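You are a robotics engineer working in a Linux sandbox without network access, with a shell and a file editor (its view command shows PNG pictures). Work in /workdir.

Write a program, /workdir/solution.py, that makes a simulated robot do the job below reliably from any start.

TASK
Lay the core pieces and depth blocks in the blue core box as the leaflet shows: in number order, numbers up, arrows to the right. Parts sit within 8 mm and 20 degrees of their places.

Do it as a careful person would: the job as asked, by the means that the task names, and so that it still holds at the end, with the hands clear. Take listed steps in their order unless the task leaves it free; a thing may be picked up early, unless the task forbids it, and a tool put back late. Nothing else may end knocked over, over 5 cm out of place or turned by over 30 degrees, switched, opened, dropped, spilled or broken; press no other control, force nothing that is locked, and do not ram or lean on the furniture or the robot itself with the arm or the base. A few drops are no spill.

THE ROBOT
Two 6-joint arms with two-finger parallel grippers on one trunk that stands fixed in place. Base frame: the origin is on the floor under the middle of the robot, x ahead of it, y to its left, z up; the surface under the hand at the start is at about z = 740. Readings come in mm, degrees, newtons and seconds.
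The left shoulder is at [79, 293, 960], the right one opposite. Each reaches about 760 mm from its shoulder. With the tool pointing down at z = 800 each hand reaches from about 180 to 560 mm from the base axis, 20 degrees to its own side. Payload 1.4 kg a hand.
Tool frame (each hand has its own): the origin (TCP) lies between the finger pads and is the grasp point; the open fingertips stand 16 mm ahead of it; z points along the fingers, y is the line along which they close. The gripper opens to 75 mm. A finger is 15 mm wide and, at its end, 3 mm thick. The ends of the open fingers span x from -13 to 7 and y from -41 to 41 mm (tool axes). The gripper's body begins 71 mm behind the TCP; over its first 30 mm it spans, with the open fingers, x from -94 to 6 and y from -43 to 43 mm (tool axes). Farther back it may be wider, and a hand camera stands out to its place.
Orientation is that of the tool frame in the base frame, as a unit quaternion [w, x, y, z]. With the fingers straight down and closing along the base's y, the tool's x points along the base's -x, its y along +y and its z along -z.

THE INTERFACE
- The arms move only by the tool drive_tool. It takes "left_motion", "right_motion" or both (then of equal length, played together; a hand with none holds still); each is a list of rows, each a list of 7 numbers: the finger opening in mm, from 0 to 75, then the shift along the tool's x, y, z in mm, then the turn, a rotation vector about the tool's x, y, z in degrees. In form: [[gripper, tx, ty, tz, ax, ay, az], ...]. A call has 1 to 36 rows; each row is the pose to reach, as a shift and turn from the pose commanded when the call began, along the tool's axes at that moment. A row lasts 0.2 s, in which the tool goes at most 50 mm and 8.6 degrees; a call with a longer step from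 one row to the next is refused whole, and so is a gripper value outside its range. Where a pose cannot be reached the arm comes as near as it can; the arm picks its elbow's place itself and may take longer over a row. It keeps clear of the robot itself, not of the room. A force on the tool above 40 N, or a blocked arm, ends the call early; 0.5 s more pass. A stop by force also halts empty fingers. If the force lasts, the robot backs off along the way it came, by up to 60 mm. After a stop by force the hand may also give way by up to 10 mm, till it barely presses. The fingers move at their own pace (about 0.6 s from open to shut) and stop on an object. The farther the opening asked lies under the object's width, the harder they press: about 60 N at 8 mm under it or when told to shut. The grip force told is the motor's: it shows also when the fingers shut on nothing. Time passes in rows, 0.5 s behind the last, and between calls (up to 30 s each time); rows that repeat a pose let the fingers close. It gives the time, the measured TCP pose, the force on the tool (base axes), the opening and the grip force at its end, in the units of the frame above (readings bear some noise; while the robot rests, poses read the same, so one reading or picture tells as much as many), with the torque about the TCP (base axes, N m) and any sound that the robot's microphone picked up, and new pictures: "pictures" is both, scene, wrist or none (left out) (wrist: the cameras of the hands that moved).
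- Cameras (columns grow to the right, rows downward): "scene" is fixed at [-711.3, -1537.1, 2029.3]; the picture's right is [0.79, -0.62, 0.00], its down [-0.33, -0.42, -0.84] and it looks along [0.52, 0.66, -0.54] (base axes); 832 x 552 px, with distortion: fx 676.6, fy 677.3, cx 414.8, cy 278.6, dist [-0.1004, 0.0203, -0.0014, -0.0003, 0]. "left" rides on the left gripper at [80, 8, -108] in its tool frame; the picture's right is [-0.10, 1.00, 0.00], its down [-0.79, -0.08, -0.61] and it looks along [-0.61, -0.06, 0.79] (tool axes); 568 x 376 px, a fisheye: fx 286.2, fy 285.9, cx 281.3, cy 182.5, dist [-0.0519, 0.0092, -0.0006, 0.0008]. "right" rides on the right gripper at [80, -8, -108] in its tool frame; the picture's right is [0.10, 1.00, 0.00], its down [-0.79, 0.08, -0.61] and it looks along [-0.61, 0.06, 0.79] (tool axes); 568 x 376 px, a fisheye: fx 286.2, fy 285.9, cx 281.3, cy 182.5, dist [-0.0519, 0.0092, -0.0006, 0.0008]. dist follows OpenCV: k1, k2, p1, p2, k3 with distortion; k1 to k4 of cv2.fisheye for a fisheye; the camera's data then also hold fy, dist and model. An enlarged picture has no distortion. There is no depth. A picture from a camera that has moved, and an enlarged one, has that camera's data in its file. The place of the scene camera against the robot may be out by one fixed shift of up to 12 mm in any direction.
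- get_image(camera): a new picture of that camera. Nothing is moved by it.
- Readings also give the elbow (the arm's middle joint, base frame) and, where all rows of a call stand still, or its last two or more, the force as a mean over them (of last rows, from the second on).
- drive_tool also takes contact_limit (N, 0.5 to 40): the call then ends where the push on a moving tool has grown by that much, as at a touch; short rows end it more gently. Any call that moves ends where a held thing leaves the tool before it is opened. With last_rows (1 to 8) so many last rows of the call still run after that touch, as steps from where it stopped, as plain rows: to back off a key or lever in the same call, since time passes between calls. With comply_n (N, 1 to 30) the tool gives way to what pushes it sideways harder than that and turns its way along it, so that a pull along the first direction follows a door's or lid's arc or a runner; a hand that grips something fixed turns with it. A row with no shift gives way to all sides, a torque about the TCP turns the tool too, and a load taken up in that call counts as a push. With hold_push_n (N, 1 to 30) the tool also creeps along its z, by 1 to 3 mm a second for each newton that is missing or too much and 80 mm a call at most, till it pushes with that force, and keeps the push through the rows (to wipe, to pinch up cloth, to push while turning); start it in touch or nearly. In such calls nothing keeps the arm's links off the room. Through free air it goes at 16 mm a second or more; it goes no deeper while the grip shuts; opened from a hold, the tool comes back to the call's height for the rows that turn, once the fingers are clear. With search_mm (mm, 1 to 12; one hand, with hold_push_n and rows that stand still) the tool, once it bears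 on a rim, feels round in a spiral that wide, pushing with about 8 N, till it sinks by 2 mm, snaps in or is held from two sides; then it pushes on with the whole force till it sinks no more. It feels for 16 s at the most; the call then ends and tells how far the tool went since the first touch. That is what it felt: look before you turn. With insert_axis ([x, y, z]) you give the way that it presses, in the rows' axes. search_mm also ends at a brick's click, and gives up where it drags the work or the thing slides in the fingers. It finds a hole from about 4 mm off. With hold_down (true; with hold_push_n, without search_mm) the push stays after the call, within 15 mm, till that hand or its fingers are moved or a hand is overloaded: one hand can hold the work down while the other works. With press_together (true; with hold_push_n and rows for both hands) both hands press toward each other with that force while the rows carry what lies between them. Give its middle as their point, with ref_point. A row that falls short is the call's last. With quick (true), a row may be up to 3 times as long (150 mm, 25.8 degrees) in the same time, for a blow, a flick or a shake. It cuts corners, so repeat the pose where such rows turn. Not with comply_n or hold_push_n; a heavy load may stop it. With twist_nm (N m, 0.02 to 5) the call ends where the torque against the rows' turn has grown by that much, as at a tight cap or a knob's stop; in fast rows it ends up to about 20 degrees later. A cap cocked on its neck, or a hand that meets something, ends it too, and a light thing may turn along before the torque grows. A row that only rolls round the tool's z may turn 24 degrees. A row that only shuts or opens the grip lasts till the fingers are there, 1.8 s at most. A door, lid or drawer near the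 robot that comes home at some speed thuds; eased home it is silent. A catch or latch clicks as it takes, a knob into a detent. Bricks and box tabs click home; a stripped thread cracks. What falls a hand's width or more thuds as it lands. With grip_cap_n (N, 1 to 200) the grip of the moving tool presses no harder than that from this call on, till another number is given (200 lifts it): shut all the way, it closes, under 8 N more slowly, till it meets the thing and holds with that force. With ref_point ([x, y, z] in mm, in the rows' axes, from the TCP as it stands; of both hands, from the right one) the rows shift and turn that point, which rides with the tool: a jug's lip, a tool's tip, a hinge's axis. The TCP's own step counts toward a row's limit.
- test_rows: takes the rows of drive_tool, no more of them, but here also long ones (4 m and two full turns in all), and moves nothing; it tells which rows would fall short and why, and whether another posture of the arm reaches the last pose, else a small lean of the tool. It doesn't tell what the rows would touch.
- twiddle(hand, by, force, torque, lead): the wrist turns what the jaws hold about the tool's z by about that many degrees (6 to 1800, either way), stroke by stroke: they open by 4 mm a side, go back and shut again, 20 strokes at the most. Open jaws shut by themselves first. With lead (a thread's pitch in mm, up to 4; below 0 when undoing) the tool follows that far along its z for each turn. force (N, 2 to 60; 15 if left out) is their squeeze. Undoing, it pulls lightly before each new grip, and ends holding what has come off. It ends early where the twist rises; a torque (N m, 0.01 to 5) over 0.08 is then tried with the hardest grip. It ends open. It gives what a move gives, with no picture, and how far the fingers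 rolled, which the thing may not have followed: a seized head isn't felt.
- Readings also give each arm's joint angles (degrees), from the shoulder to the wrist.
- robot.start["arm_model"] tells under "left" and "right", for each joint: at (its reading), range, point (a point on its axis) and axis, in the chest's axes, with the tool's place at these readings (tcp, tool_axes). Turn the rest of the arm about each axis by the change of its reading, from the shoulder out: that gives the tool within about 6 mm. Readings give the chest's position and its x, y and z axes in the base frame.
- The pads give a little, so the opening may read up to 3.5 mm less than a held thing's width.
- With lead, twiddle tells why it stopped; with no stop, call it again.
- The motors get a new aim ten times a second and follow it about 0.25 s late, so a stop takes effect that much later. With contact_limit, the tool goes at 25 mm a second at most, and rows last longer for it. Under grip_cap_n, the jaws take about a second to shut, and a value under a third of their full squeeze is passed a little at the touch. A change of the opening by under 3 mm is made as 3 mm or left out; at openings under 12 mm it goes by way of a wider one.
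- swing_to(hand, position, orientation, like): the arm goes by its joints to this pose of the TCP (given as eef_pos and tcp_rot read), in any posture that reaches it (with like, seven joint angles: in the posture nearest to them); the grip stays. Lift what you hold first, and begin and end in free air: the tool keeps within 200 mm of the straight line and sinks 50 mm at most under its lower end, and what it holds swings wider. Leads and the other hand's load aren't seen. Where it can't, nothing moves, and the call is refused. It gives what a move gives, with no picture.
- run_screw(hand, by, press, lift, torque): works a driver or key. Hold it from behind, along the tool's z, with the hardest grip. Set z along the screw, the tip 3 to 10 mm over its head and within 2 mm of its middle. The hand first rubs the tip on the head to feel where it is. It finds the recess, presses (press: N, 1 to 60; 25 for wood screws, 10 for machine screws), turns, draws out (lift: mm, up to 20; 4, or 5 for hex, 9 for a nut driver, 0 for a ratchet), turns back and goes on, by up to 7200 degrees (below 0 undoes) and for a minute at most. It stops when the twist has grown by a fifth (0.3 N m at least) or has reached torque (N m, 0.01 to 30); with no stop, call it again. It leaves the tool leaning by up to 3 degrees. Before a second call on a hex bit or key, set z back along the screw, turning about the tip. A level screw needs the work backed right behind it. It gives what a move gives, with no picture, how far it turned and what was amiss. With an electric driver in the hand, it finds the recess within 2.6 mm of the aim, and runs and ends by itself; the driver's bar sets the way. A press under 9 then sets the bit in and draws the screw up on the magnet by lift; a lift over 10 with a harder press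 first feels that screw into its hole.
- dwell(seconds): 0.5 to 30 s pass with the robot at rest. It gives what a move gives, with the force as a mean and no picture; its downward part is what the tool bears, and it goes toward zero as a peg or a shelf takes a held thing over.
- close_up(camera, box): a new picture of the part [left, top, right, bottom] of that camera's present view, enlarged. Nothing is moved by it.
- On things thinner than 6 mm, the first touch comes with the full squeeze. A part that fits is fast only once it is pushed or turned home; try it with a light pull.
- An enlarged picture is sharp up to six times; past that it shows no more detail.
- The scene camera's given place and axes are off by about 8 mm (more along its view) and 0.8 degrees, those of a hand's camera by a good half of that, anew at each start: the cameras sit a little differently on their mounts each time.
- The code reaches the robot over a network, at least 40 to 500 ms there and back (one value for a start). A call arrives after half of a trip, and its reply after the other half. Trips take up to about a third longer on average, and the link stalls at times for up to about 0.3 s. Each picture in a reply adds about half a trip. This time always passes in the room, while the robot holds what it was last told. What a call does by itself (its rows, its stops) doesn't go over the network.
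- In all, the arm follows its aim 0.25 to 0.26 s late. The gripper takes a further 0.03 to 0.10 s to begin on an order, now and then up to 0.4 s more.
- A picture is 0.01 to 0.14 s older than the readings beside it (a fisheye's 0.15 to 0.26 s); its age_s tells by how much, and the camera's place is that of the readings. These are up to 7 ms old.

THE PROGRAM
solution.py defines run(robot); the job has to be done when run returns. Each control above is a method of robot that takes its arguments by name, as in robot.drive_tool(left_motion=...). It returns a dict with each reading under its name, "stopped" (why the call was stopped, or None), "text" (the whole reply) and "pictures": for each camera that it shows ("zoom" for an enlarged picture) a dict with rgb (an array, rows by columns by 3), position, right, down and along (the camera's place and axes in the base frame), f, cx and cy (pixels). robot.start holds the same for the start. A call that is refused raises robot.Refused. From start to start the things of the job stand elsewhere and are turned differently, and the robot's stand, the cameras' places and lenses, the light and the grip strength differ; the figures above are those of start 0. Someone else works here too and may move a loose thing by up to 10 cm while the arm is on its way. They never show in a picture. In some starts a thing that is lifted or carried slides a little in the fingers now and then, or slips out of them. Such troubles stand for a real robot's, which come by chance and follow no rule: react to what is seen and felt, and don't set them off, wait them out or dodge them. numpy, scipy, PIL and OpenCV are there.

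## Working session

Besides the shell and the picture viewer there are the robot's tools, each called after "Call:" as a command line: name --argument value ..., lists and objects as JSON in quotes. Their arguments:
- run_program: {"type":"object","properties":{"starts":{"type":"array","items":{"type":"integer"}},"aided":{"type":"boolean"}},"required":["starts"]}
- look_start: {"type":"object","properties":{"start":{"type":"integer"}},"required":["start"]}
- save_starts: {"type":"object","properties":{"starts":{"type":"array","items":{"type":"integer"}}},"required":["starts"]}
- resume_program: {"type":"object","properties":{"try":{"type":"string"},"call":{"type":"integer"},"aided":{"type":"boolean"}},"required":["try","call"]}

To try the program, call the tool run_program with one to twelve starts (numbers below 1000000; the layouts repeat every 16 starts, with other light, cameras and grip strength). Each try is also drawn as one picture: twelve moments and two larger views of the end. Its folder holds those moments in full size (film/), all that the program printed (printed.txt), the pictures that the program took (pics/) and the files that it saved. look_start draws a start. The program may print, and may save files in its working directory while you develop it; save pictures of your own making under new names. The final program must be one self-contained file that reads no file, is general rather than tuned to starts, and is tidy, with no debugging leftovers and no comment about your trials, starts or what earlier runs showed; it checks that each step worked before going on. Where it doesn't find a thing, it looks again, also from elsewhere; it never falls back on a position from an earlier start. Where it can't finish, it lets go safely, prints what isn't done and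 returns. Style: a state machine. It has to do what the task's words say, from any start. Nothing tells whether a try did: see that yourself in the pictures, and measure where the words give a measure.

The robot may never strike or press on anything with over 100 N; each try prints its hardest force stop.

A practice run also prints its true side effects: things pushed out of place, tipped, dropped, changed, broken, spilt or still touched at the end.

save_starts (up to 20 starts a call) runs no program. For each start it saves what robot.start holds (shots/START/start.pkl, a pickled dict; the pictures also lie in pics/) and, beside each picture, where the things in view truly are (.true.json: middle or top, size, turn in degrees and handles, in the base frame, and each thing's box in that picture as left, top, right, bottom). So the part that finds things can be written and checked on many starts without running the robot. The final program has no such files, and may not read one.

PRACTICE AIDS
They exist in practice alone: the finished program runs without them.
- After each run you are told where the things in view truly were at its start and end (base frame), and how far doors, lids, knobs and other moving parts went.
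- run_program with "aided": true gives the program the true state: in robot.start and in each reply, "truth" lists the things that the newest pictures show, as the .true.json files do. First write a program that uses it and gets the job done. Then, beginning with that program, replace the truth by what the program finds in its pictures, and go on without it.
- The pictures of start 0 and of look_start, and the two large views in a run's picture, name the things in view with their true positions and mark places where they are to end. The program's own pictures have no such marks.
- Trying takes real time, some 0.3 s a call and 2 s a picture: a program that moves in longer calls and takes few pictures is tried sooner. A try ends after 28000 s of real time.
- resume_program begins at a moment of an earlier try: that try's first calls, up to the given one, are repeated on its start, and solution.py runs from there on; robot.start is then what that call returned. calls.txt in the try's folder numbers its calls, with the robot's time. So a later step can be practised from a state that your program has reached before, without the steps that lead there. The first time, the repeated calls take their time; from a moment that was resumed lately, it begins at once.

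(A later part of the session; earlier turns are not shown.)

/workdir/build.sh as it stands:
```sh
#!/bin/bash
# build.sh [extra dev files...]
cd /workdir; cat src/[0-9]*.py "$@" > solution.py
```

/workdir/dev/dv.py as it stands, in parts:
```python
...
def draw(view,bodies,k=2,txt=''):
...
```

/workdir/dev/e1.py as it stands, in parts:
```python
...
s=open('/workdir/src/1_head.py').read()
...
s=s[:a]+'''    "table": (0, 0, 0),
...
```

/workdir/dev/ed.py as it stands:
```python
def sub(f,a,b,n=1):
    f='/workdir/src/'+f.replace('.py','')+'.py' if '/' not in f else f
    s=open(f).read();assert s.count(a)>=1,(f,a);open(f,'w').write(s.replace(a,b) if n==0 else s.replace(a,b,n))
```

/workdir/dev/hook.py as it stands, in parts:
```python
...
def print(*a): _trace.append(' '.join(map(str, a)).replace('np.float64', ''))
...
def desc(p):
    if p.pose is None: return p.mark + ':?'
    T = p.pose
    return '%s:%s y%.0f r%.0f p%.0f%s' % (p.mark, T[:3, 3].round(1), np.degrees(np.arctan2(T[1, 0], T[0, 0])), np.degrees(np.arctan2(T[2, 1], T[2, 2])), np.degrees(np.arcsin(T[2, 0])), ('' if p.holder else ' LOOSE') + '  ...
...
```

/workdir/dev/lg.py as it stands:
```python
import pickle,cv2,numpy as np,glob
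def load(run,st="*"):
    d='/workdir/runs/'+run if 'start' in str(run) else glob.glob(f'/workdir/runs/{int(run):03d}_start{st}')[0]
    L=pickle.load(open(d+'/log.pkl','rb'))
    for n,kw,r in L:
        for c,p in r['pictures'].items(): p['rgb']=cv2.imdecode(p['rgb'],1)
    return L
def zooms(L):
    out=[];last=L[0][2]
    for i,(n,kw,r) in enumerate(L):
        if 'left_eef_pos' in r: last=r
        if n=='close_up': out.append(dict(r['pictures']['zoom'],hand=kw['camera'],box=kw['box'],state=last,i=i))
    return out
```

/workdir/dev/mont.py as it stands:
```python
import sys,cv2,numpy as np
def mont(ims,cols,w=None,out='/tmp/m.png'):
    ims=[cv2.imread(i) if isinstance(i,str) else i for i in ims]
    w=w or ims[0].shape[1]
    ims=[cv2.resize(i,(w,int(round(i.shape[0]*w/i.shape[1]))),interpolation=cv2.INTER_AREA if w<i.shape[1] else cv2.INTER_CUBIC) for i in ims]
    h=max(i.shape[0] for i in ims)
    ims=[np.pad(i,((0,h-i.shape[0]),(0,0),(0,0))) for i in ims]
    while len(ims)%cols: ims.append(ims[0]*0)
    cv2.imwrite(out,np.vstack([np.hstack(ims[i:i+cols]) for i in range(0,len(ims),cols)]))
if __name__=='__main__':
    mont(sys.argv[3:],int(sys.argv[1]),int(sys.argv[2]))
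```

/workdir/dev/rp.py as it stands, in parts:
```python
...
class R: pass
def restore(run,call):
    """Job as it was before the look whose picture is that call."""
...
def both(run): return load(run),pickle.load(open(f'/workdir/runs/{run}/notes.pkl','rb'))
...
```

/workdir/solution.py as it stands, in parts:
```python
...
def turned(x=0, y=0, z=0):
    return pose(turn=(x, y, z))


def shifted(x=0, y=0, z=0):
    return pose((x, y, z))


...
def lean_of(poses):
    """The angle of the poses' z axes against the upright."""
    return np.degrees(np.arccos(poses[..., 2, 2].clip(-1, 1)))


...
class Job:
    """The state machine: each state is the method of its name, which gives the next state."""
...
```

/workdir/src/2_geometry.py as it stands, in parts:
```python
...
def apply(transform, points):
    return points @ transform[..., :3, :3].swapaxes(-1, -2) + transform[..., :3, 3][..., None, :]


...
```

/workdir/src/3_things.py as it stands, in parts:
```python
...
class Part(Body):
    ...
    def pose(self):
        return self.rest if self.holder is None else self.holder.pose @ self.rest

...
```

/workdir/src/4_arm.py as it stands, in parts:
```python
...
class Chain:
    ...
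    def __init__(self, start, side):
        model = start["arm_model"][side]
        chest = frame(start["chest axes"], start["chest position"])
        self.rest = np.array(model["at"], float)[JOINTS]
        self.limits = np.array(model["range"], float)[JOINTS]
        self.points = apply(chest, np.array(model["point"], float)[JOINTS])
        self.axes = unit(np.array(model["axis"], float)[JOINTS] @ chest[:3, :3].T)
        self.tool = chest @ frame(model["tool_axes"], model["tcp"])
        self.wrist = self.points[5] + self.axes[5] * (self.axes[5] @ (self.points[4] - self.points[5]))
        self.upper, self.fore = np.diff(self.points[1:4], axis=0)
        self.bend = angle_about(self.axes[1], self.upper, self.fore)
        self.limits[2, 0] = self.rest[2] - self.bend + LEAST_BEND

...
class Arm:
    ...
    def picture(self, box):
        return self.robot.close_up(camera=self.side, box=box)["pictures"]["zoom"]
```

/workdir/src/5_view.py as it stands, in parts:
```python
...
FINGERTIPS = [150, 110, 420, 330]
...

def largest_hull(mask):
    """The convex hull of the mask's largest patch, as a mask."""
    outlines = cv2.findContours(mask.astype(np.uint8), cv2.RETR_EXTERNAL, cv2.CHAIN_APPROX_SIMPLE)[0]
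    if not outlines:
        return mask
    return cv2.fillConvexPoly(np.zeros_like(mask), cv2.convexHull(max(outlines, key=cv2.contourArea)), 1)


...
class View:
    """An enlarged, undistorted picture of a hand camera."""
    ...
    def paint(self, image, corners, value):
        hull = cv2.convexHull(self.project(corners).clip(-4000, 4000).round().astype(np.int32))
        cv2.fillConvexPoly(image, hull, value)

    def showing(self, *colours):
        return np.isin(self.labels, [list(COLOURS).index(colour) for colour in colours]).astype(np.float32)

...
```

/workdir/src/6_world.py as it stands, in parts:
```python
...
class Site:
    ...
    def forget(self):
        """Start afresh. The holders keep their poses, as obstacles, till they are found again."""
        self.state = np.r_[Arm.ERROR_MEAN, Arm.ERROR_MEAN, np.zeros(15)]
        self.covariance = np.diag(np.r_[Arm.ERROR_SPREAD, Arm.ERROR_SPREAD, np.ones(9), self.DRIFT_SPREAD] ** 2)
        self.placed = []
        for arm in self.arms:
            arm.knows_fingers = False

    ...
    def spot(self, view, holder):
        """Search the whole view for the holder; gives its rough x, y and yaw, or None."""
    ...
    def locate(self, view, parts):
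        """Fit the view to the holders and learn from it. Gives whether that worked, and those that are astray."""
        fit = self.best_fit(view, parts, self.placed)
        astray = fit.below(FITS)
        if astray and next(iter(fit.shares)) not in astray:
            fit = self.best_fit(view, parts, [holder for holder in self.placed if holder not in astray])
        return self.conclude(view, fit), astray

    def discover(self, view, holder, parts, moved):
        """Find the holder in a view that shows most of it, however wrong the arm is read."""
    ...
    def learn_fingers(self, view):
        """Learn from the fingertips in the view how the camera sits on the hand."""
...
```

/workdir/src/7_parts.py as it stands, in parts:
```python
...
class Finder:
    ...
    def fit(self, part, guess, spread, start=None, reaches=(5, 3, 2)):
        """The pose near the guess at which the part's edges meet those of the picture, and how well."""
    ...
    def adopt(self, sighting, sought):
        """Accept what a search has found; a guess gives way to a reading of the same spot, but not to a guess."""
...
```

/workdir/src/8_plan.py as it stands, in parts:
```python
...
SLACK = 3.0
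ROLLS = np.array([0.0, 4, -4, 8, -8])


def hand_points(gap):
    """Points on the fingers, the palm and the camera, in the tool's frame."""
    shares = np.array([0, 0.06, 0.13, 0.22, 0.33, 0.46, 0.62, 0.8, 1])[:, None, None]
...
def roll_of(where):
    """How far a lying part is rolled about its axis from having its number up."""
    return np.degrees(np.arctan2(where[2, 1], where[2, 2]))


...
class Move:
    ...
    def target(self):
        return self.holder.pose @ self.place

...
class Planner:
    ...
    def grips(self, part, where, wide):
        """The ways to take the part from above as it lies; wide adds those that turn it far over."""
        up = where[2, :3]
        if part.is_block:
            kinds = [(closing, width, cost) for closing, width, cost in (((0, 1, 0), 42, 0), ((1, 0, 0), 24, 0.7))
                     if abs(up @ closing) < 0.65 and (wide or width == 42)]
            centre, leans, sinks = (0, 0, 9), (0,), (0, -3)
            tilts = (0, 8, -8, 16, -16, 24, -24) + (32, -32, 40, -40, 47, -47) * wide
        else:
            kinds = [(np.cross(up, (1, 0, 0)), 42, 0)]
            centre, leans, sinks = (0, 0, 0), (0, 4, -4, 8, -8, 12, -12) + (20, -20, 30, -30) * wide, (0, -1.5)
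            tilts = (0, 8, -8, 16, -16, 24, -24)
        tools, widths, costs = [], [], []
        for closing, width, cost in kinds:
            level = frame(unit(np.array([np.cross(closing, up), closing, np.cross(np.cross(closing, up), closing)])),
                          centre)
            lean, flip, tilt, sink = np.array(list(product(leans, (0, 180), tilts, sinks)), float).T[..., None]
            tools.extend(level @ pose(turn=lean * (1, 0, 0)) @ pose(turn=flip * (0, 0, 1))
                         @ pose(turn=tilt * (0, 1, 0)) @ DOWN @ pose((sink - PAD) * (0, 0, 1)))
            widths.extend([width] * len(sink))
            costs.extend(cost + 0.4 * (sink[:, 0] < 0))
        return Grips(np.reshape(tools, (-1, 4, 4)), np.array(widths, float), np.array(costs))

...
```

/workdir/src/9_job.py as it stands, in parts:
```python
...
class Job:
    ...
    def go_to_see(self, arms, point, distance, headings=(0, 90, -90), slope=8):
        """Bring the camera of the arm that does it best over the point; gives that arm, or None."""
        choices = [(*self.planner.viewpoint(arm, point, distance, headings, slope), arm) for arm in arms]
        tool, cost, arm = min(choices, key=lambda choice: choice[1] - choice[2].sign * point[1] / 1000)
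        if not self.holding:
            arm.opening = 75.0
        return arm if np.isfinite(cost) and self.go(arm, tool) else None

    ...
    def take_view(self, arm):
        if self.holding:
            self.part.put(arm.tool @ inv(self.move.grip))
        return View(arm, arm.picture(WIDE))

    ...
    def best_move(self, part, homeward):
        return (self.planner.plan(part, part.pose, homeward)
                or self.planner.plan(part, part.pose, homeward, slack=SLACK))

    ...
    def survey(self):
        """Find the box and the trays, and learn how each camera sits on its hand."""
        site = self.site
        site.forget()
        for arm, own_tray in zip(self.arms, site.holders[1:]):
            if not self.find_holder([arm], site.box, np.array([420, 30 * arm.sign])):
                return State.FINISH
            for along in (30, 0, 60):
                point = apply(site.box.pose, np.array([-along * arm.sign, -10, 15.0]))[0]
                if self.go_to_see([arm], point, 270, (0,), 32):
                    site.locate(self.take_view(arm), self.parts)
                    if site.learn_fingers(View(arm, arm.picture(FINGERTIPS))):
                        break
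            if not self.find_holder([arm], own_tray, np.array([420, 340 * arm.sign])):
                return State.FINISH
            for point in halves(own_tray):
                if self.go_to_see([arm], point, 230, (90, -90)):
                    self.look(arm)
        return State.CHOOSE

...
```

```bash
cd /workdir; cat src/6_world.py
```

```text
# ------------------------------------------------------------- arms, box and trays in view

FITS = 0.55


@dataclass
class Fit:
    """The filter's state after a view, and the share of edges that agree for each holder in it, nearest first."""

    shares: dict
    state: np.ndarray
    covariance: np.ndarray

    @property
    def worst(self):
        return min(self.shares.values(), default=1)

    def below(self, share):
        return [holder for holder in self.shares if self.shares[holder] < share]


class Site:
    """A Kalman filter over both arms' errors and the places of the box and the trays.

    Its last six numbers are the drift of the hand that looks: what the error model misses there.
    """

    DRIFT_SPREAD = np.array([1.2, 1.2, 1.2, 0.25, 0.25, 0.25])
    WANDER = np.r_[np.full(34, 0.01), np.tile((0.14, 0.14, 0.022), 3), np.zeros(6)]

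    def __init__(self, arms):
        self.arms = arms
        self.box = core_box()
        self.holders = [self.box, tray(), tray()]
        self.slots = {arm: np.arange(17) + 17 * i for i, arm in enumerate(arms)}
        self.slots.update({holder: np.arange(3) + 34 + 3 * i for i, holder in enumerate(self.holders)})
        self.drift_slots = np.arange(43, 49)
        self.outline_stages = [(self.outline_matches, reach) for reach in (70, 50, 35, 25, 15, 8)]
        self.forget()

    def forget(self):
        """Start afresh. The holders keep their poses, as obstacles, till they are found again."""
        self.state = np.r_[Arm.ERROR_MEAN, Arm.ERROR_MEAN, np.zeros(15)]
        self.covariance = np.diag(np.r_[Arm.ERROR_SPREAD, Arm.ERROR_SPREAD, np.ones(9), self.DRIFT_SPREAD] ** 2)
        self.placed = []
        for arm in self.arms:
            arm.knows_fingers = False

    @property
    def found(self):
        return [holder for holder in self.holders if holder.pose is not None]

    def adopt(self, state, view):
        """Set the arms, the holders and the view as the state has them."""
        for arm in self.arms:
            arm.error = state[self.slots[arm]]
        for holder in self.placed:
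            x, y, yaw = state[self.slots[holder]]
            holder.pose = pose((x, y, TABLE), (0, 0, yaw))
        arm, drift = view.arm, state[self.drift_slots]
        tool = arm.tool_at(view.angles, arm.error)
        arm.drift = pose(tool[:3, 3] + drift[:3], drift[3:]) @ pose(-tool[:3, 3])
        view.pose = arm.drift @ tool @ arm.camera_mount(arm.error)

    def solve(self, view, state, prior, matches, reach, lenient=False):
        """The state and covariance that best explain the matches (holder, points, pixels, normals).

        Matches that miss by much count for little, unless the fit is a lenient one.
        """
        arm, (mean, information) = view.arm, prior
        cameras = [arm.tool_at(view.angles, error) @ arm.camera_mount(error)
                   for error in arm.error + np.vstack([np.zeros(17), np.eye(17) * 0.01])]
        camera_rows = np.array([difference(camera, cameras[0]) for camera in cameras[1:]]) / 0.01
        pivot = arm.tool_at(view.angles, arm.error)[:3, 3]
        matches = [(holder, local(holder.pose, points), *rest) for holder, points, *rest in matches]
        for _ in range(4):
            hessian, gradient = information.copy(), information @ (mean - state)
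            for holder, points, pixels, normals in matches:
                points = apply(holder.pose, points)
                misses, slopes = view.misfit(points, pixels, normals)
                rows = np.zeros((len(points), len(state)))
                rows[:, self.slots[arm]] = -twist_rows(points, slopes, view.eye) @ camera_rows.T
                rows[:, self.drift_slots] = -twist_rows(points, slopes, pivot)
                rows[:, self.slots[holder]] = twist_rows(points, slopes, holder.pose[:3, 3])[:, [0, 1, 5]]
                weights = trust(misses, reach * (4 if lenient else 1)) / reach ** 2
                hessian += rows.T @ (rows * weights[:, None])
                gradient += rows.T @ (weights * misses)
            state = state + np.linalg.solve(hessian, gradient)
            self.adopt(state, view)
        return state, inv(hessian)

    def spot(self, view, holder):
        """Search the whole view for the holder; gives its rough x, y and yaw, or None."""
        if holder is self.box:
            inside = view.showing("box") - view.showing("table")
            outside = 1 - 2 * view.showing("box")
        else:
            inside = view.showing("tray") - view.showing("table", "box")
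            outside = 2 * view.showing("table", "box") - 1
        step = 5.0
        (inside, places), (outside, _) = (view.from_above(image, TABLE + 20, step) for image in (inside, outside))
        cells = grid(np.arange(-50, 51) * step, np.arange(-50, 51) * step, [0])[:, :, 0]
        best = (0.45, None)
        for yaw in RIGHTWARD + np.arange(-40, 41, 5):
            beyond = (abs(local(turned(z=yaw), cells)[..., :2]) - holder.high[:2]).max(-1)
            score = sum(cv2.filter2D(image, -1, (kernel / kernel.sum()).astype(np.float32),
                                     borderType=cv2.BORDER_CONSTANT)
                        for image, kernel in ((inside, beyond < 0), (outside, (beyond > 0) & (beyond < 30)))) / 2
            if holder is not self.box:
                side = 1 if holder is self.holders[1] else -1
                score[places[..., 1] * side < 100] = 0
            cell = np.unravel_index(score.argmax(), score.shape)
            if score[cell] > best[0]:
                best = (score[cell], np.r_[places[cell][:2], yaw])
        return best[1]

    def corner_matches(self, view, holder, place):
        """Matches that put the holder's corners where a holder at that place has them."""
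        corners = np.repeat(grid((-1, 1), (-1, 1), [0]).reshape(-1, 3) * holder.high + (0, 0, 20), 8, 0)
        corners = apply(pose((*place[:2], TABLE), (0, 0, place[2])), corners)
        return holder, corners, view.project(corners), np.tile(np.eye(2), (16, 1))

    def outline_matches(self, view, holder, obstacles, reach):
        points, tangents = view.edges(holder, holder.pose, obstacles)
        beside = unit(np.cross(tangents, points - view.eye)) * 0.5
        left, right = (holder.hides(view.eye, 2 * (points + side) - view.eye) for side in (beside, -beside))
        points, tangents = points[left != right], (tangents * np.where(left, -1, 1)[:, None])[left != right]
        region = largest_hull(view.showing("box")) if holder is self.box else 1 - view.showing("table", "box")
        pixels, normals, found = view.match_outline(points, tangents, region, reach)
        return holder, points[found], pixels[found], normals[found]

    def edge_matches(self, view, holder, obstacles, reach):
        points, tangents = view.edges(holder, holder.pose, obstacles)
        pixels, normals, found = view.match_edges(points, tangents, reach)
        return holder, points[found], pixels[found], normals[found]

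    def attempt(self, view, parts, holders, doubts=0.0, stages=(), place=None):
        """One fit of the view to these holders, with doubts added to the state's spread.

        The stages are coarse ones to begin with; a place is where the first holder was spotted.
        """
        state = self.state.copy()
        if place is not None and doubts[self.slots[holders[0]]].any():
            state[self.slots[holders[0]]] = place
        prior = state, inv(self.covariance + np.diag(self.WANDER ** 2 + doubts ** 2))
        self.adopt(state, view)
        if place is not None:
            state, _ = self.solve(view, state, prior, [self.corner_matches(view, holders[0], place)], 60, True)
        obstacles = self.found + [part for part in parts if part.pose is not None]
        for matcher, reach in [*stages] + [(self.edge_matches, reach) for reach in (6, 4, 2)]:
            matches = [matcher(view, holder, obstacles, reach) for holder in holders]
            state, covariance = self.solve(view, state, prior, matches, reach, matcher == self.outline_matches)
        edges = {holder: view.edges(holder, holder.pose, obstacles) for holder in holders}
        weights = {holder: ((260 / norm(edges[holder][0] - view.eye, axis=1)) ** 2).sum() for holder in holders}
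        shown = sorted((holder for holder in holders if weights[holder] > 150), key=weights.get, reverse=True)
        return Fit({holder: view.agreement(*edges[holder]) for holder in shown}, state, covariance)

    def best_fit(self, view, parts, holders):
        """A fit as the filter has it or, if clearly better, with the hand and the holders a little off."""
        fit = self.attempt(view, parts, holders)
        for stages in ([(self.edge_matches, reach) for reach in (20, 13, 9)], self.outline_stages):
            if fit.below(0.7):
                doubts = np.r_[np.zeros(43), 3 * self.DRIFT_SPREAD]
                for holder in fit.below(0.7):
                    doubts[self.slots[holder]] = (3, 3, 1)
                retry = self.attempt(view, parts, holders, doubts, stages)
                if sum(retry.shares.values()) > sum(fit.shares.values()) + 0.08:
                    fit = retry
        return fit

    def locate(self, view, parts):
        """Fit the view to the holders and learn from it. Gives whether that worked, and those that are astray."""
        fit = self.best_fit(view, parts, self.placed)
        astray = fit.below(FITS)
        if astray and next(iter(fit.shares)) not in astray:
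            fit = self.best_fit(view, parts, [holder for holder in self.placed if holder not in astray])
        return self.conclude(view, fit), astray

    def discover(self, view, holder, parts, moved):
        """Find the holder in a view that shows most of it, however wrong the arm is read."""
        self.adopt(self.state, view)
        place = self.spot(view, holder)
        if place is None:
            return False
        placed, before, doubts = list(self.placed), holder.pose, np.zeros(49)
        if moved or holder not in placed:
            doubts[self.slots[holder]] = (60, 60, 15)
        self.placed += [holder] * (holder not in placed)
        fit = self.attempt(view, parts, [holder], doubts, self.outline_stages, place)
        fit.shares.setdefault(holder, 0)
        if fit.worst < FITS:
            self.placed, holder.pose = placed, before
        return self.conclude(view, fit)

    def conclude(self, view, fit):
        """Keep a fit that agrees with the picture; tells whether it did."""
        fitted = fit.worst >= FITS
        self.adopt(fit.state if fitted else self.state, view)
        if fitted:
            self.state[:43], self.covariance[:43, :43] = fit.state[:43], fit.covariance[:43, :43]
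        return fitted

    def learn_fingers(self, view):
        """Learn from the fingertips in the view how the camera sits on the hand."""
        arm, pixels = view.arm, view.fingertips()
        if pixels is None:
            return False

        def expected(state):
            seen = local(arm.camera_mount(state[self.slots[arm]]), arm.fingertips())
            return (view.focal * seen[:, :2] / seen[:, 2:] + view.centre).ravel()

        state = self.state
        for _ in range(3):
            rows = np.array([expected(state + 0.01 * change) - expected(state) for change in np.eye(49)]).T / 0.01
            gain = self.covariance @ rows.T @ inv(rows @ self.covariance @ rows.T + 0.4 ** 2 * np.eye(4))
            state = self.state + gain @ (pixels.ravel() - expected(state) + rows @ (state - self.state))
        if norm(state[self.slots[arm]][11:14]) > 24:
            return False
        self.state, self.covariance = state, self.covariance - gain @ rows @ self.covariance
        self.adopt(state, view)
        arm.knows_fingers = True
        return True
```

```bash
cd /workdir/dev; cat > b3.py <<'E'
from dv import *
L=load('019_start39');ims=[]
for i in range(677,704):
    nm,kw,r=L[i]
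    if nm=='close_up':
        print(i,kw,np.round(r['pictures']['zoom']['position']))
        im=r['pictures']['zoom']['rgb'][...,::-1].copy();cv2.putText(im,str(i),(5,25),0,.8,(0,0,255),2)
        ims.append(cv2.resize(im,(600,340)))
mont(ims,3)
E
python3 b3.py
```

```text
677 {'camera': 'left', 'box': [84, 0, 484, 200]} [ 480.    1. 1002.]
679 {'camera': 'left', 'box': [84, 0, 484, 200]} [ 301.   75. 1088.]
681 {'camera': 'left', 'box': [84, 0, 484, 200]} [347.  34. 964.]
682 {'camera': 'left', 'box': [150, 110, 420, 330]} [347.  34. 964.]
684 {'camera': 'left', 'box': [84, 0, 484, 200]} [344.  26. 959.]
685 {'camera': 'left', 'box': [150, 110, 420, 330]} [344.  26. 959.]
687 {'camera': 'left', 'box': [84, 0, 484, 200]} [346.  37. 966.]
688 {'camera': 'left', 'box': [150, 110, 420, 330]} [346.  37. 966.]
690 {'camera': 'left', 'box': [84, 0, 484, 200]} [ 333.  338. 1087.]
692 {'camera': 'left', 'box': [84, 0, 484, 200]} [ 333.  389. 1084.]
694 {'camera': 'left', 'box': [84, 0, 484, 200]} [ 334.  250. 1085.]
696 {'camera': 'left', 'box': [84, 0, 484, 200]} [ 291.  336. 1094.]
698 {'camera': 'left', 'box': [84, 0, 484, 200]} [ 374.  339. 1073.]
700 {'camera': 'left', 'box': [84, 0, 484, 200]} [ 334.  440. 1076.]
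702 {'camera': 'left', 'box': [84, 0, 484, 200]} [ 334.  198. 1082.]
```

View /tmp/m.png

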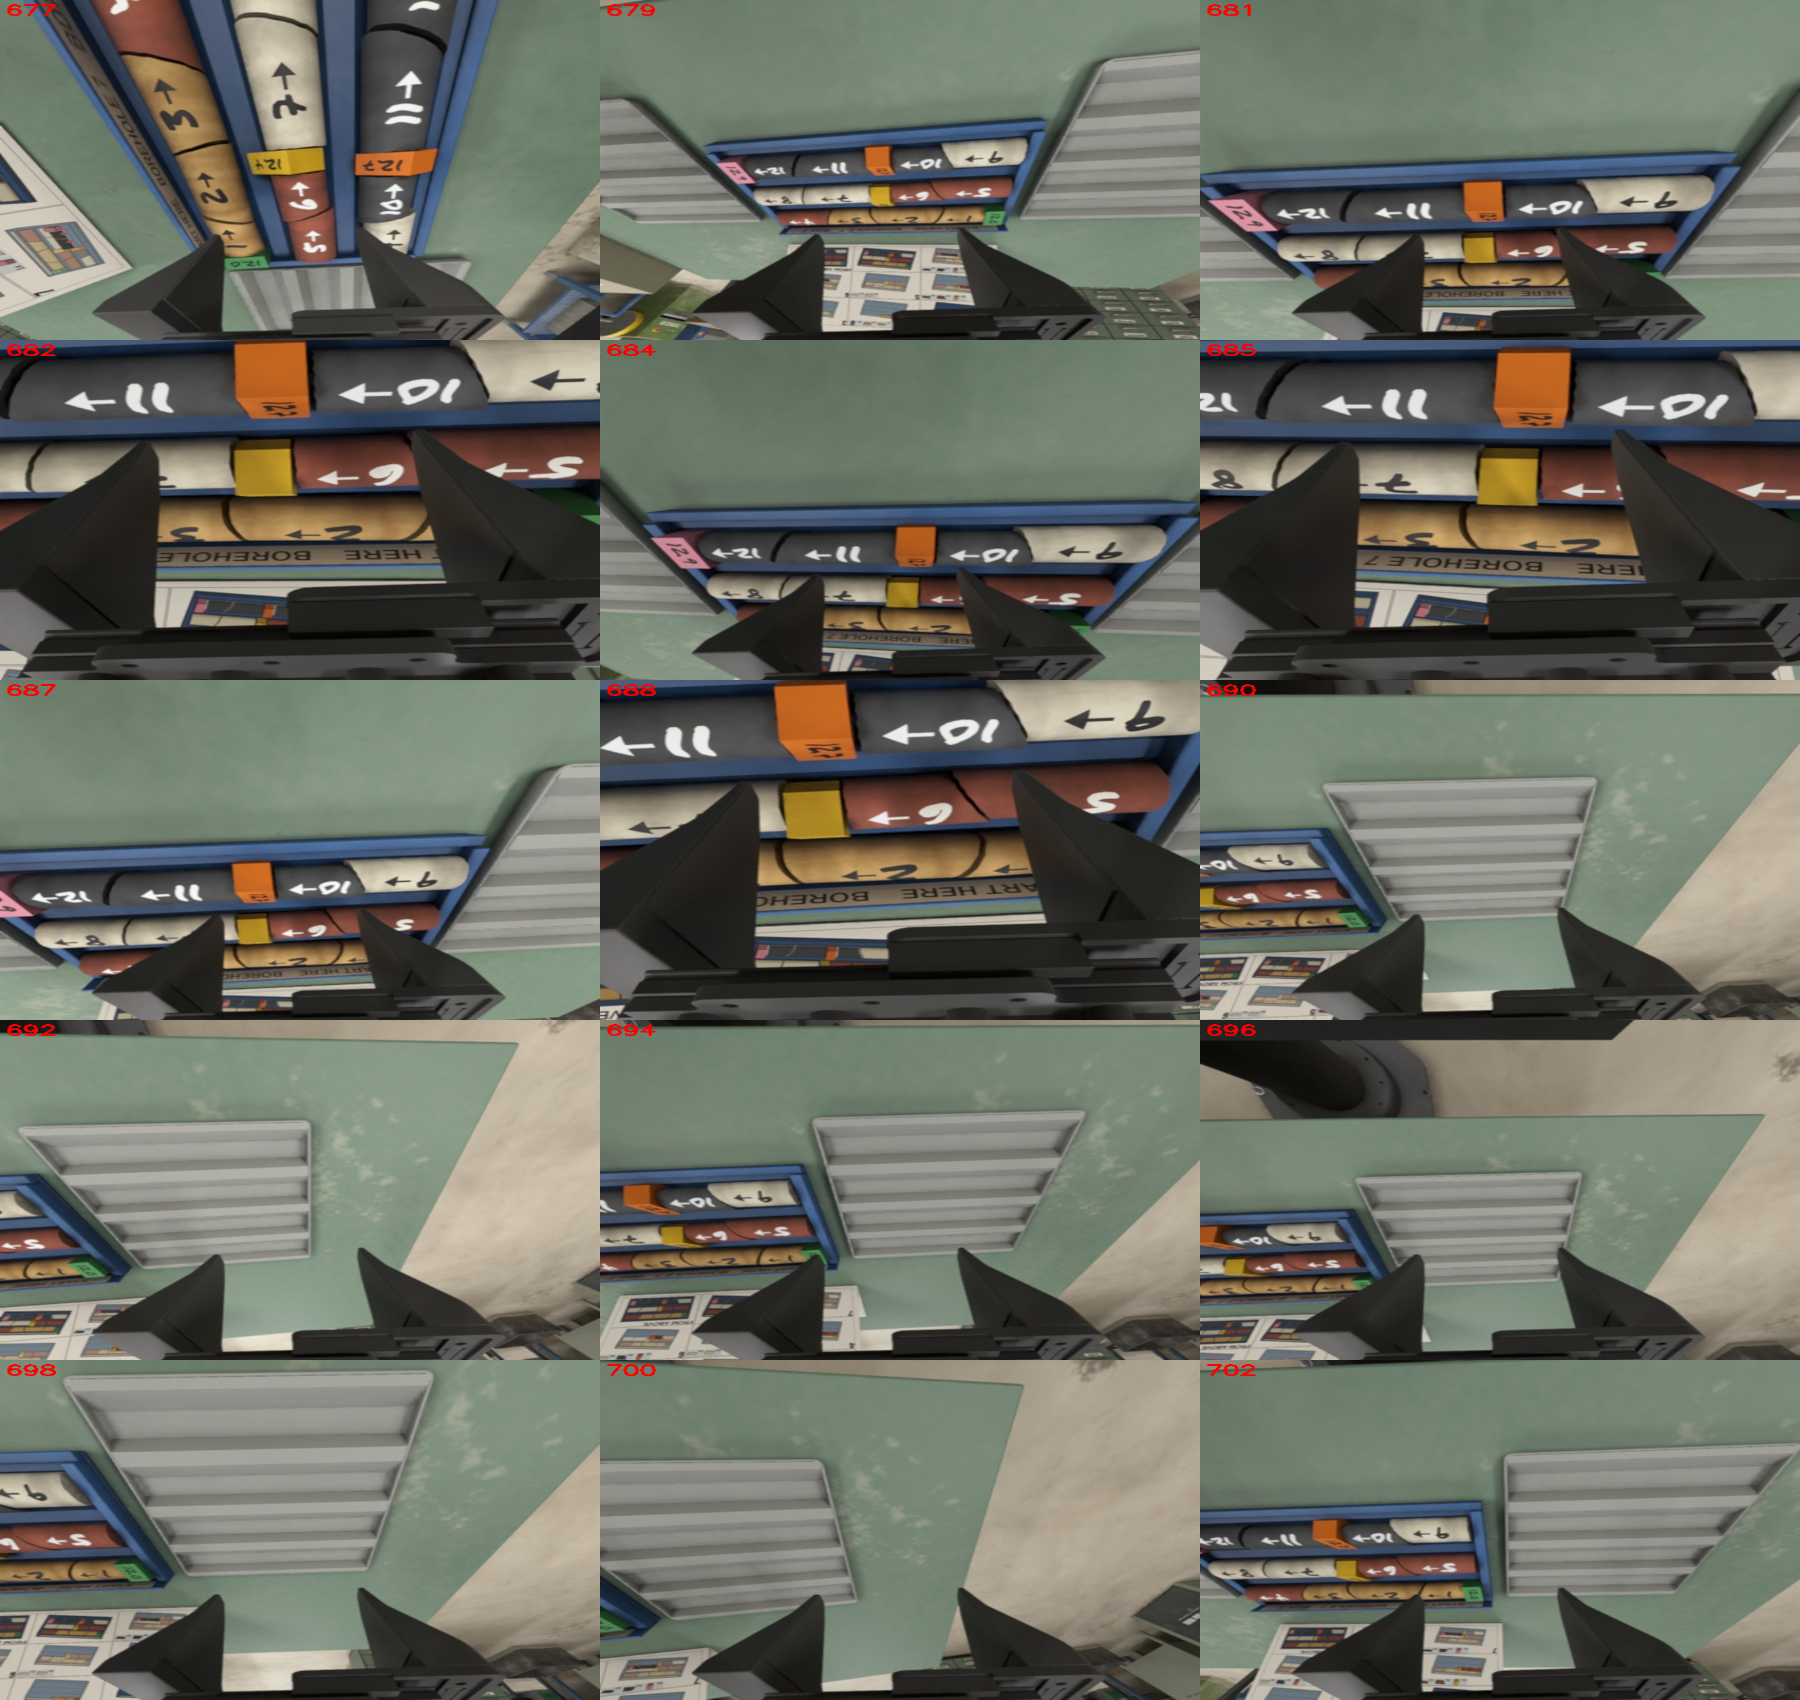

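```bash
cd /workdir/dev; cat > b4.py <<'E'
from rp import *
run=both('019_start39');L=run[0]
job,arm,w=restore(run,677);s=job.site;print(arm.error,[h.pose[:2,3] for h in s.holders])
s.forget();ims=[]
conclude=s.conclude
def c2(view,fit): print('   shares',list(fit.shares.values()));return conclude(view,fit)
s.conclude=c2
def V(c):
    arm.reply=[x[2] for x in L[:c] if 'left_eef_pos' in x[2]][-1];return View(arm,L[c][2]['pictures']['zoom'])
v=V(679);print(s.discover(v,s.box,job.parts,False),arm.error,s.box.pose[:2,3]);ims.append(draw(v,[s.box],1.25,'679'))
for c in (681,684,687):
    v=V(c);print(s.locate(v,job.parts),s.learn_fingers(V(c+1)),arm.error,s.box.pose[:2,3])
ims.append(draw(v,[s.box],1.25,'687'))
for c in (690,692):
    v=V(c);s.adopt(s.state,v);print(s.spot(v,s.holders[1]),s.discover(v,s.holders[1],job.parts,False));ims.append(draw(v,s.holders[:2],1.25,str(c)))
mont(ims,2)
E
python3 b4.py
```

```text
[ 0.5  1.2 -0.2  0.5  2.4  3.9 -4.3  2.5 -0.9 -0.1 -1.1  2.  -3.5 -2.7  0.4  0.2 -0.2] [array([474.4,   0.1]), array([436.8, 326.3]), array([ 435.2, -342.8])]
   shares [np.float64(0.5833564150717607)]
True [-0.1 -0.9 -1.2 -0.2 -0.9  0.3 -1.   0.4  4.2 -0.1 -1.1 -0.2  1.4 -2.7 -0.1 -0.  -0. ] [499.5 -25. ]
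   shares [np.float64(0.5738041624751028)]
(np.True_, []) False [-0.1 -0.9 -1.4 -0.1 -1.1 -0.5 -1.   0.4  2.7 -0.1 -1.  -0.5  2.  -2.   0.  -0.1  0. ] [498.1 -22.7]
   shares [np.float64(0.5353702703653929)]
(np.False_, [<solution.Holder object at 0x7fa1fb565160>]) False [-0.1 -0.9 -1.4 -0.1 -1.1 -0.5 -1.   0.4  2.7 -0.1 -1.  -0.5  2.  -2.   0.  -0.1  0. ] [498.1 -22.7]
   shares [np.float64(0.5620997680194538)]
(np.True_, []) False [-0.2 -0.8 -1.4 -0.3 -1.3 -0.8 -1.   0.4  1.9 -0.1 -1.  -1.   2.5 -1.9  0.1 -0.1  0.1] [497.4 -21.4]
   shares [np.float64(0.3684552942966377)]
[ 470.  300. -100.] False
   shares [np.float64(0.3819959303899726)]
[465. 310. -95.] False
```

View /tmp/m.png

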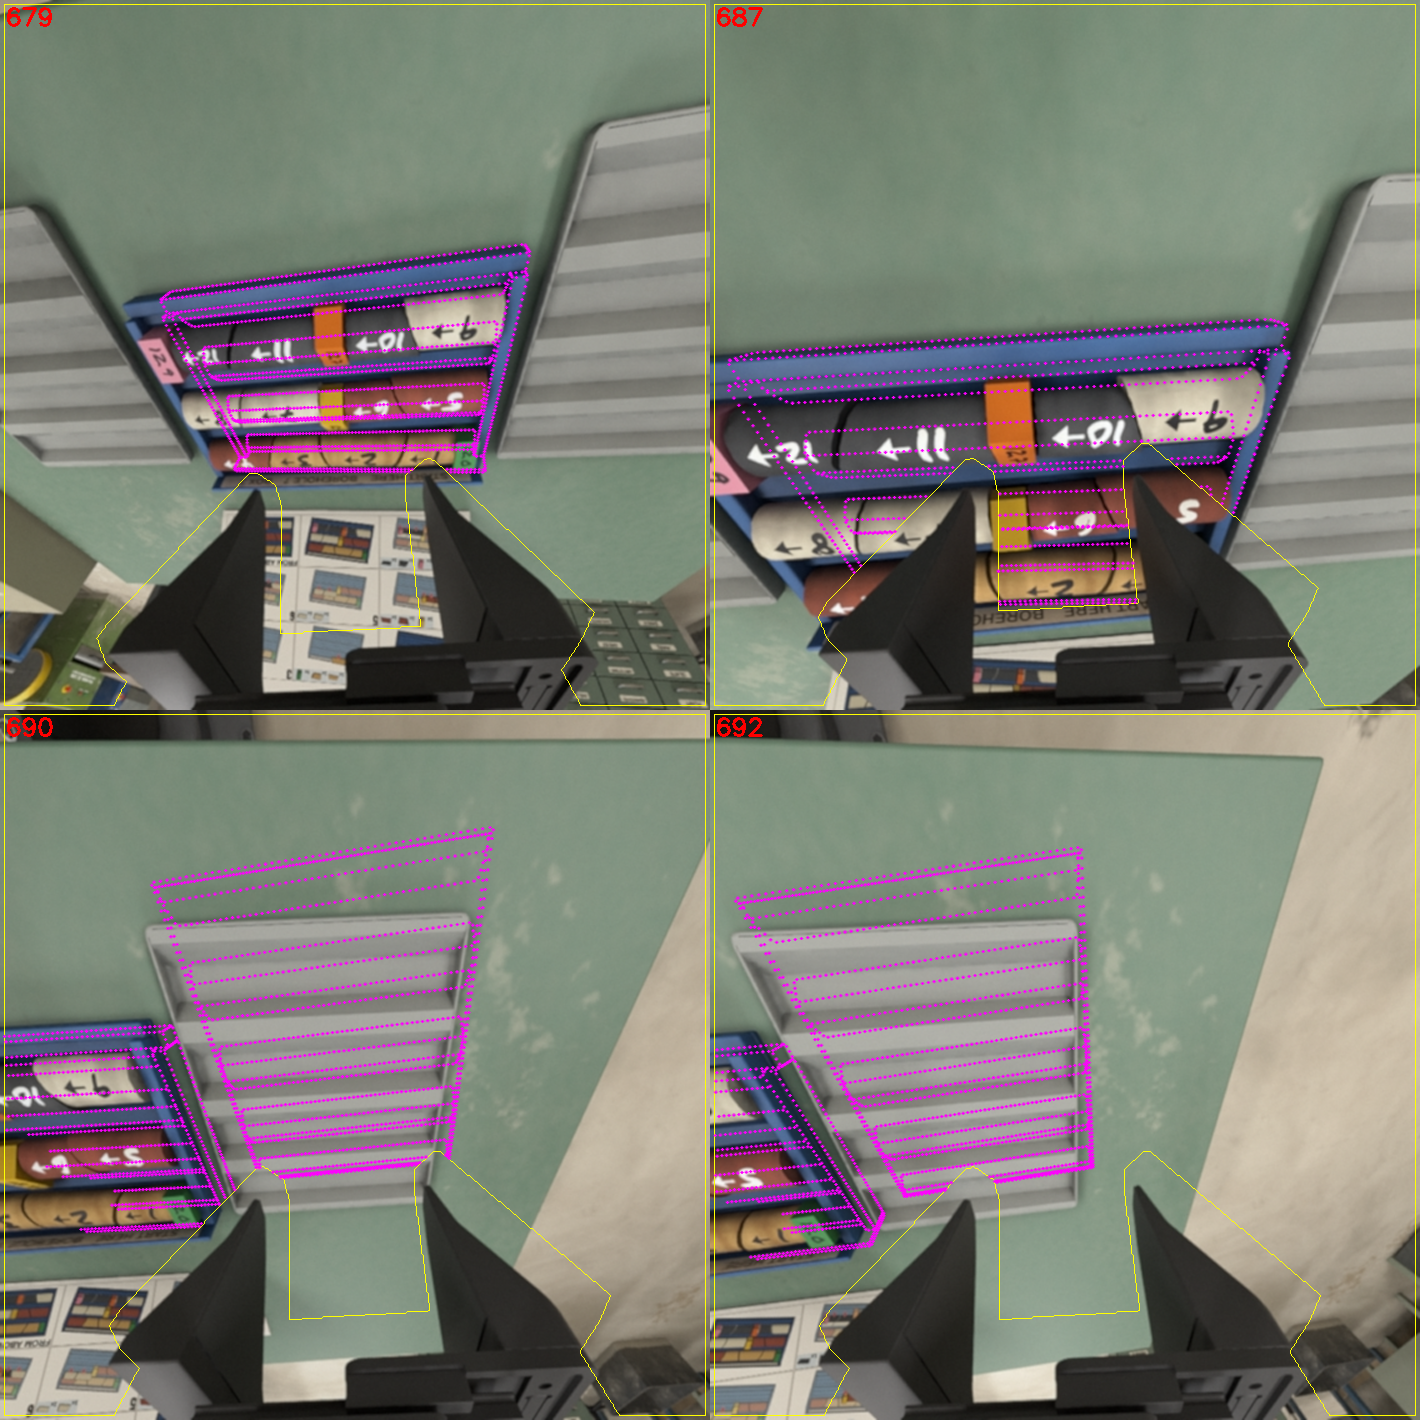

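```bash
cd /workdir/dev; cat > /tmp/e.py <<'E'
import sys;sys.path.insert(0,'/workdir/dev')
from ed import sub
sub('5_view','''def largest_hull(mask):
    """The convex hull of the mask's largest patch, as a mask."""
    outlines = cv2.findContours(mask.astype(np.uint8), cv2.RETR_EXTERNAL, cv2.CHAIN_APPROX_SIMPLE)[0]
    if not outlines:
        return mask
    return cv2.fillConvexPoly(np.zeros_like(mask), cv2.convexHull(max(outlines, key=cv2.contourArea)), 1)
''','''def largest_hull(mask, bridge):
    """The convex hull of the mask's largest patch, as a mask; patches that the bridge joins count as one."""
    if not mask.any():
        return mask
    patches = cv2.connectedComponents(np.maximum(mask, bridge).astype(np.uint8))[1]
    largest = (patches == np.bincount(patches[mask > 0]).argmax()) * mask
    return cv2.fillConvexPoly(np.zeros_like(mask), cv2.convexHull(cv2.findNonZero(largest)), 1)
''')
sub('6_world','''        region = largest_hull(view.showing("box")) if holder is self.box else 1 - view.showing("table", "box")
''','''        if holder is self.box:
            contents = np.zeros_like(view.free)
            view.paint(contents, apply(holder.pose, holder.corners * 0.8), 1)
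            region = largest_hull(view.showing("box"), contents)
        else:
            region = 1 - view.showing("table", "box")
''')
sub('6_world','''        """Start afresh. The holders keep their poses, as obstacles, till they are found again."""''','''        """Start afresh; the holders keep their poses, as obstacles, till they are placed again."""''')
sub('9_job','''        site = self.site
        site.forget()
''','''        site = self.site
        site.placed.clear()
        if not self.laid:
            site.forget()
''')
sub('9_job','''                if self.go_to_see([arm], point, 270, (0,), 32):
                    site.locate(self.take_view(arm), self.parts)
                    if site.learn_fingers(View(arm, arm.picture(FINGERTIPS))):
                        break
''','''                if not arm.knows_fingers and self.go_to_see([arm], point, 270, (0,), 32):
                    site.locate(self.take_view(arm), self.parts)
                    site.learn_fingers(View(arm, arm.picture(FINGERTIPS)))
''')
sub('6_world','''        if pixels is None:
            return False

        def expected''','''        if pixels is None:
            return

        def expected''')
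sub('6_world','''        if norm(state[self.slots[arm]][11:14]) > 24:
            return False
        self.state, self.covariance = state, self.covariance - gain @ rows @ self.covariance
        self.adopt(state, view)
        arm.knows_fingers = True
        return True
''','''        if norm(state[self.slots[arm]][11:14]) < 24:
            self.state, self.covariance = state, self.covariance - gain @ rows @ self.covariance
            self.adopt(state, view)
            arm.knows_fingers = True
''')
sub('8_plan','''ROLLS = np.array([0.0, 4, -4, 8, -8])
''','''ROLLS = np.array([0.0, 4, -4, 8, -8])
# Across a block, along it, and from a chamfer to the edge opposite: closing line, middle, width, cost.
BLOCK_GRIPS = (((0, 1, 0), (0, 0, 9), 42, 0), ((1, 0, 0), (0, 0, 9), 24, 0.7),
               ((0, 0.707, 0.707), (0, 3, 3), 53.7, 5), ((0, -0.707, 0.707), (0, -3, 3), 53.7, 5))
''')
sub('8_plan','''            kinds = [(closing, width, cost) for closing, width, cost in (((0, 1, 0), 42, 0), ((1, 0, 0), 24, 0.7))
                     if abs(up @ closing) < 0.65 and (wide or width == 42)]
            centre, leans, sinks = (0, 0, 9), (0,), (0, -3)
''','''            kinds = [kind for kind in BLOCK_GRIPS[:None if wide else 1] if abs(up @ kind[0]) < 0.65]
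            leans, sinks = (0,), (0, -3)
''')
sub('8_plan','''            kinds = [(np.cross(up, (1, 0, 0)), 42, 0)]
            centre, leans, sinks = (0, 0, 0), (0, 4, -4, 8, -8, 12, -12) + (20, -20, 30, -30) * wide, (0, -1.5)
''','''            kinds = [(np.cross(up, (1, 0, 0)), (0, 0, 0), 42, 0)]
            leans, sinks = (0, 4, -4, 8, -8, 12, -12) + (20, -20, 30, -30) * wide, (0, -1.5)
''')
sub('8_plan','''        for closing, width, cost in kinds:''','''        for closing, centre, width, cost in kinds:''')
E
python3 /tmp/e.py; cd ..; ./build.sh dev/hook.py; cd dev; sed -i 's/print(s.locate(v,job.parts),s.learn_fingers(V(c+1))/print(s.locate(v,job.parts)/' b4.py; python3 b4.py
cat > b5.py <<'E'
from rp import *
run=both('019_start39')
job,arm,w=restore(run,677)
for m in ('12.4','12.7'):
    p=[p for p in job.parts if p.mark==m][0];t=time.time();mv=job.best_move(p,True)
    print(desc(p),mv and (mv.cost,mv.arm.side,mv.width,mv.final,mv.target[:3,3],roll_of(mv.target),(p.pose@mv.grip)[:3,2]*57.3,(mv.target@mv.grip)[:3,2]*57.3),time.time()-t)
E
python3 b5.py
```

```text
[ 0.5  1.2 -0.2  0.5  2.4  3.9 -4.3  2.5 -0.9 -0.1 -1.1  2.  -3.5 -2.7  0.4  0.2 -0.2] [array([474.4,   0.1]), array([436.8, 326.3]), array([ 435.2, -342.8])]
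   shares [np.float64(0.7585984944431705)]
True [ 0.   1.1  0.1  0.7  1.9 -0.4 -0.3 -0.1  0.2  0.  -1.  -0.   0.  -0.2 -0.   0.1  0.1] [483.   -1.7]
   shares [np.float64(0.7768170283332864)]
(np.True_, []) [ 0.   1.   0.1  1.   2.   0.  -0.3 -0.1 -0.4  0.  -1.  -0.2  0.4 -0.2 -0.   0.1  0.1] [481.8  -0.2]
   shares [np.float64(0.7275384487386392)]
(np.True_, []) [ 0.1  1.   0.1  1.   2.   0.3 -0.3 -0.1 -0.3  0.  -1.  -0.2  0.6 -0.2 -0.   0.1  0.1] [482.   -0.4]
   shares [np.float64(0.7540339000642067)]
(np.True_, []) [ 0.   1.1  0.1  1.   1.9  0.3 -0.3 -0.1 -0.6  0.  -1.  -0.7  1.  -0.8 -0.   0.1  0.1] [480.5   0.1]
   shares [np.float64(0.8757254793369885)]
[435. 325. -95.] True
   shares [np.float64(0.8696240831684183)]
[435. 325. -95.] True
12.4:[481.3   8.4 769.1] y-89 r-47 p0 (np.float64(16.32128084482037), 'left', np.float64(53.7), False, array([481.3,   8.4, 775.1]), np.float64(-14.999999999999998), array([ -1.9, -23.3, -52.3]), array([ 26.5, -23. , -45.3])) 1.4347622394561768
12.7:[405.7  17.3 769.9] y-88 r-42 p-1 (np.float64(13.162700121965479), 'left', np.float64(53.7), False, array([405.7,  17.2, 775.9]), np.float64(-29.999999999999996), array([  2.9,   0.1, -57.2]), array([ 14.8,   0.4, -55.3])) 1.6609342098236084
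```

```bash
cd /workdir/dev; cat > /tmp/e.py <<'E'
import sys;sys.path.insert(0,'/workdir/dev')
from ed import sub
sub('8_plan','''            choices = [(shifted(z=drop) @ turned(roll), abs(roll) / 6 + drop / 6)
                       for roll in range(-30, 31, 15) if abs(roll) < lean_of(where) - 5 for drop in (0, 6)]
''','''            # Let go within 25 degrees of upright, a block rights itself; else it settles on a chamfer.
            choices = [(shifted(z=drop) @ turned(roll), abs(roll) / 6 + drop / 6 + 5 * (abs(roll) > 25))
                       for roll in (0, 10, -10, 19, -19, 40, -40) if abs(roll) <= max(0, lean_of(where) - 15)
                       for drop in (0, 6)]
''')
E
python3 /tmp/e.py; cd ..; ./build.sh dev/hook.py; cd dev; python3 b5.py; cat > b6.py <<'E'
from rp import *
import solution,os
from multiprocessing import Pool
new=solution.largest_hull
def one(d):
    L=load(os.path.basename(d));out=[]
    for side in ('left','right'):
        c=[i for i,x in enumerate(L) if x[0]=='close_up' and x[1]['camera']==side]
        if not c: continue
        c=c[0]
        for f in (lambda m,b:new(m,b*0),new):
            solution.largest_hull=f
            r=R();r.start=L[0][2];job=Job(r);arm=job.arms[side=='right'];s=job.site;sh=[]
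            conclude=s.conclude
            def c2(view,fit): sh.append(fit.worst);return conclude(view,fit)
            s.conclude=c2
            s.discover(View(arm,L[c][2]['pictures']['zoom']),s.box,job.parts,False)
            out.append('%.2f %s'%(sh[0] if sh else 0,None if s.box.pose is None else s.box.pose[:2,3].round()))
    return os.path.basename(d)+' '+' | '.join(out)
with Pool(4) as P:
    for l in P.imap(one,[d for d in sorted(glob.glob('../runs/01[1-9]*')) if os.path.exists(d+'/log.pkl')]): print(l)
E
nproc; python3 b6.py
```

```text
12.4:[481.3   8.4 769.1] y-89 r-47 p0 (np.float64(16.566717979295063), 'left', np.float64(53.7), False, array([481.3,   8.4, 775.1]), np.float64(-19.0), array([ -1.9, -23.3, -52.3]), array([ 23.3, -23. , -47. ])) 1.5681941509246826
12.7:[405.7  17.3 769.9] y-88 r-42 p-1 (np.float64(13.82871799549097), 'left', np.float64(53.7), False, array([405.7,  17.2, 775.9]), np.float64(-19.0), array([  2.9,   0.1, -57.2]), array([ 25.1,   0.6, -51.5])) 1.7824175357818604
2
011_start0 0.86 [445. -62.] | 0.86 [445. -62.] | 0.85 [446. -54.] | 0.85 [446. -54.]
011_start2 0.78 [457.  96.] | 0.78 [457.  96.] | 0.83 [476.  88.] | 0.83 [476.  88.]
011_start6 0.85 [504.  28.] | 0.85 [504.  28.] | 0.81 [495.  36.] | 0.81 [495.  36.]
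011_start7 0.82 [475. -11.] | 0.82 [475. -11.] | 0.85 [467.   6.] | 0.85 [467.   6.]
012_start2 0.78 [457.  96.] | 0.78 [457.  96.] | 0.83 [476.  89.] | 0.83 [476.  89.]
012_start6 0.85 [503.  29.] | 0.85 [503.  29.] | 0.81 [495.  36.] | 0.81 [495.  36.]
013_start17 0.88 [388. -52.] | 0.88 [388. -52.] | 0.89 [384. -48.] | 0.89 [384. -48.]
013_start18 0.83 [463.  92.] | 0.83 [463.  92.] | 0.84 [465.  90.] | 0.84 [465.  90.]
013_start20 0.90 [362.  -7.] | 0.90 [362.  -7.] | 0.91 [375. -12.] | 0.91 [375. -12.]
013_start21 0.87 [430. -16.] | 0.87 [430. -16.]
014_start21 0.87 [429. -16.] | 0.87 [429. -16.] | 0.86 [435.  -9.] | 0.86 [435.  -9.]
014_start24 0.85 [477. -63.] | 0.85 [477. -63.] | 0.83 [481. -60.] | 0.83 [481. -60.]
014_start25 0.95 [350. -62.] | 0.95 [350. -62.] | 0.50 None | 0.50 None
014_start26 0.92 [378.  98.] | 0.92 [378.  98.] | 0.94 [370.  99.] | 0.94 [370.  99.]
014_start27 0.92 [360.  46.] | 0.92 [360.  46.] | 0.89 [357.  43.] | 0.89 [357.  43.]
014_start28 0.93 [402. -60.] | 0.93 [402. -60.] | 0.91 [380. -59.] | 0.91 [380. -59.]
017_start19 0.90 [380.  44.] | 0.90 [380.  44.] | 0.93 [380.  55.] | 0.93 [380.  55.]
017_start26 0.91 [377.  97.] | 0.91 [377.  97.] | 0.94 [370.  99.] | 0.94 [370.  99.]
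017_start29 0.89 [360.   3.] | 0.89 [360.   3.] | 0.93 [354.   7.] | 0.93 [354.   7.]
017_start30 0.95 [402. -24.] | 0.95 [402. -24.] | 0.92 [403.  -7.] | 0.92 [403.  -7.]
017_start31 0.86 [438. -70.] | 0.86 [438. -70.] | 0.85 [448. -54.] | 0.85 [448. -54.]
018_start32 0.88 [443. -60.] | 0.88 [443. -60.] | 0.86 [445. -55.] | 0.86 [445. -55.]
018_start38 0.83 [498.  29.] | 0.83 [498.  29.] | 0.77 [496.  39.] | 0.77 [496.  39.]
018_start42 0.92 [372.  92.] | 0.92 [372.  92.] | 0.94 [377. 102.] | 0.94 [377. 102.]
019_start33 0.93 [387. -48.] | 0.93 [387. -48.] | 0.86 [399. -48.] | 0.86 [399. -48.]
019_start39 0.78 [480.  -7.] | 0.78 [480.  -7.] | 0.82 [465.   5.] | 0.82 [465.   5.]
019_start44 0.92 [402. -60.] | 0.92 [402. -60.] | 0.92 [386. -56.] | 0.92 [386. -56.]
```

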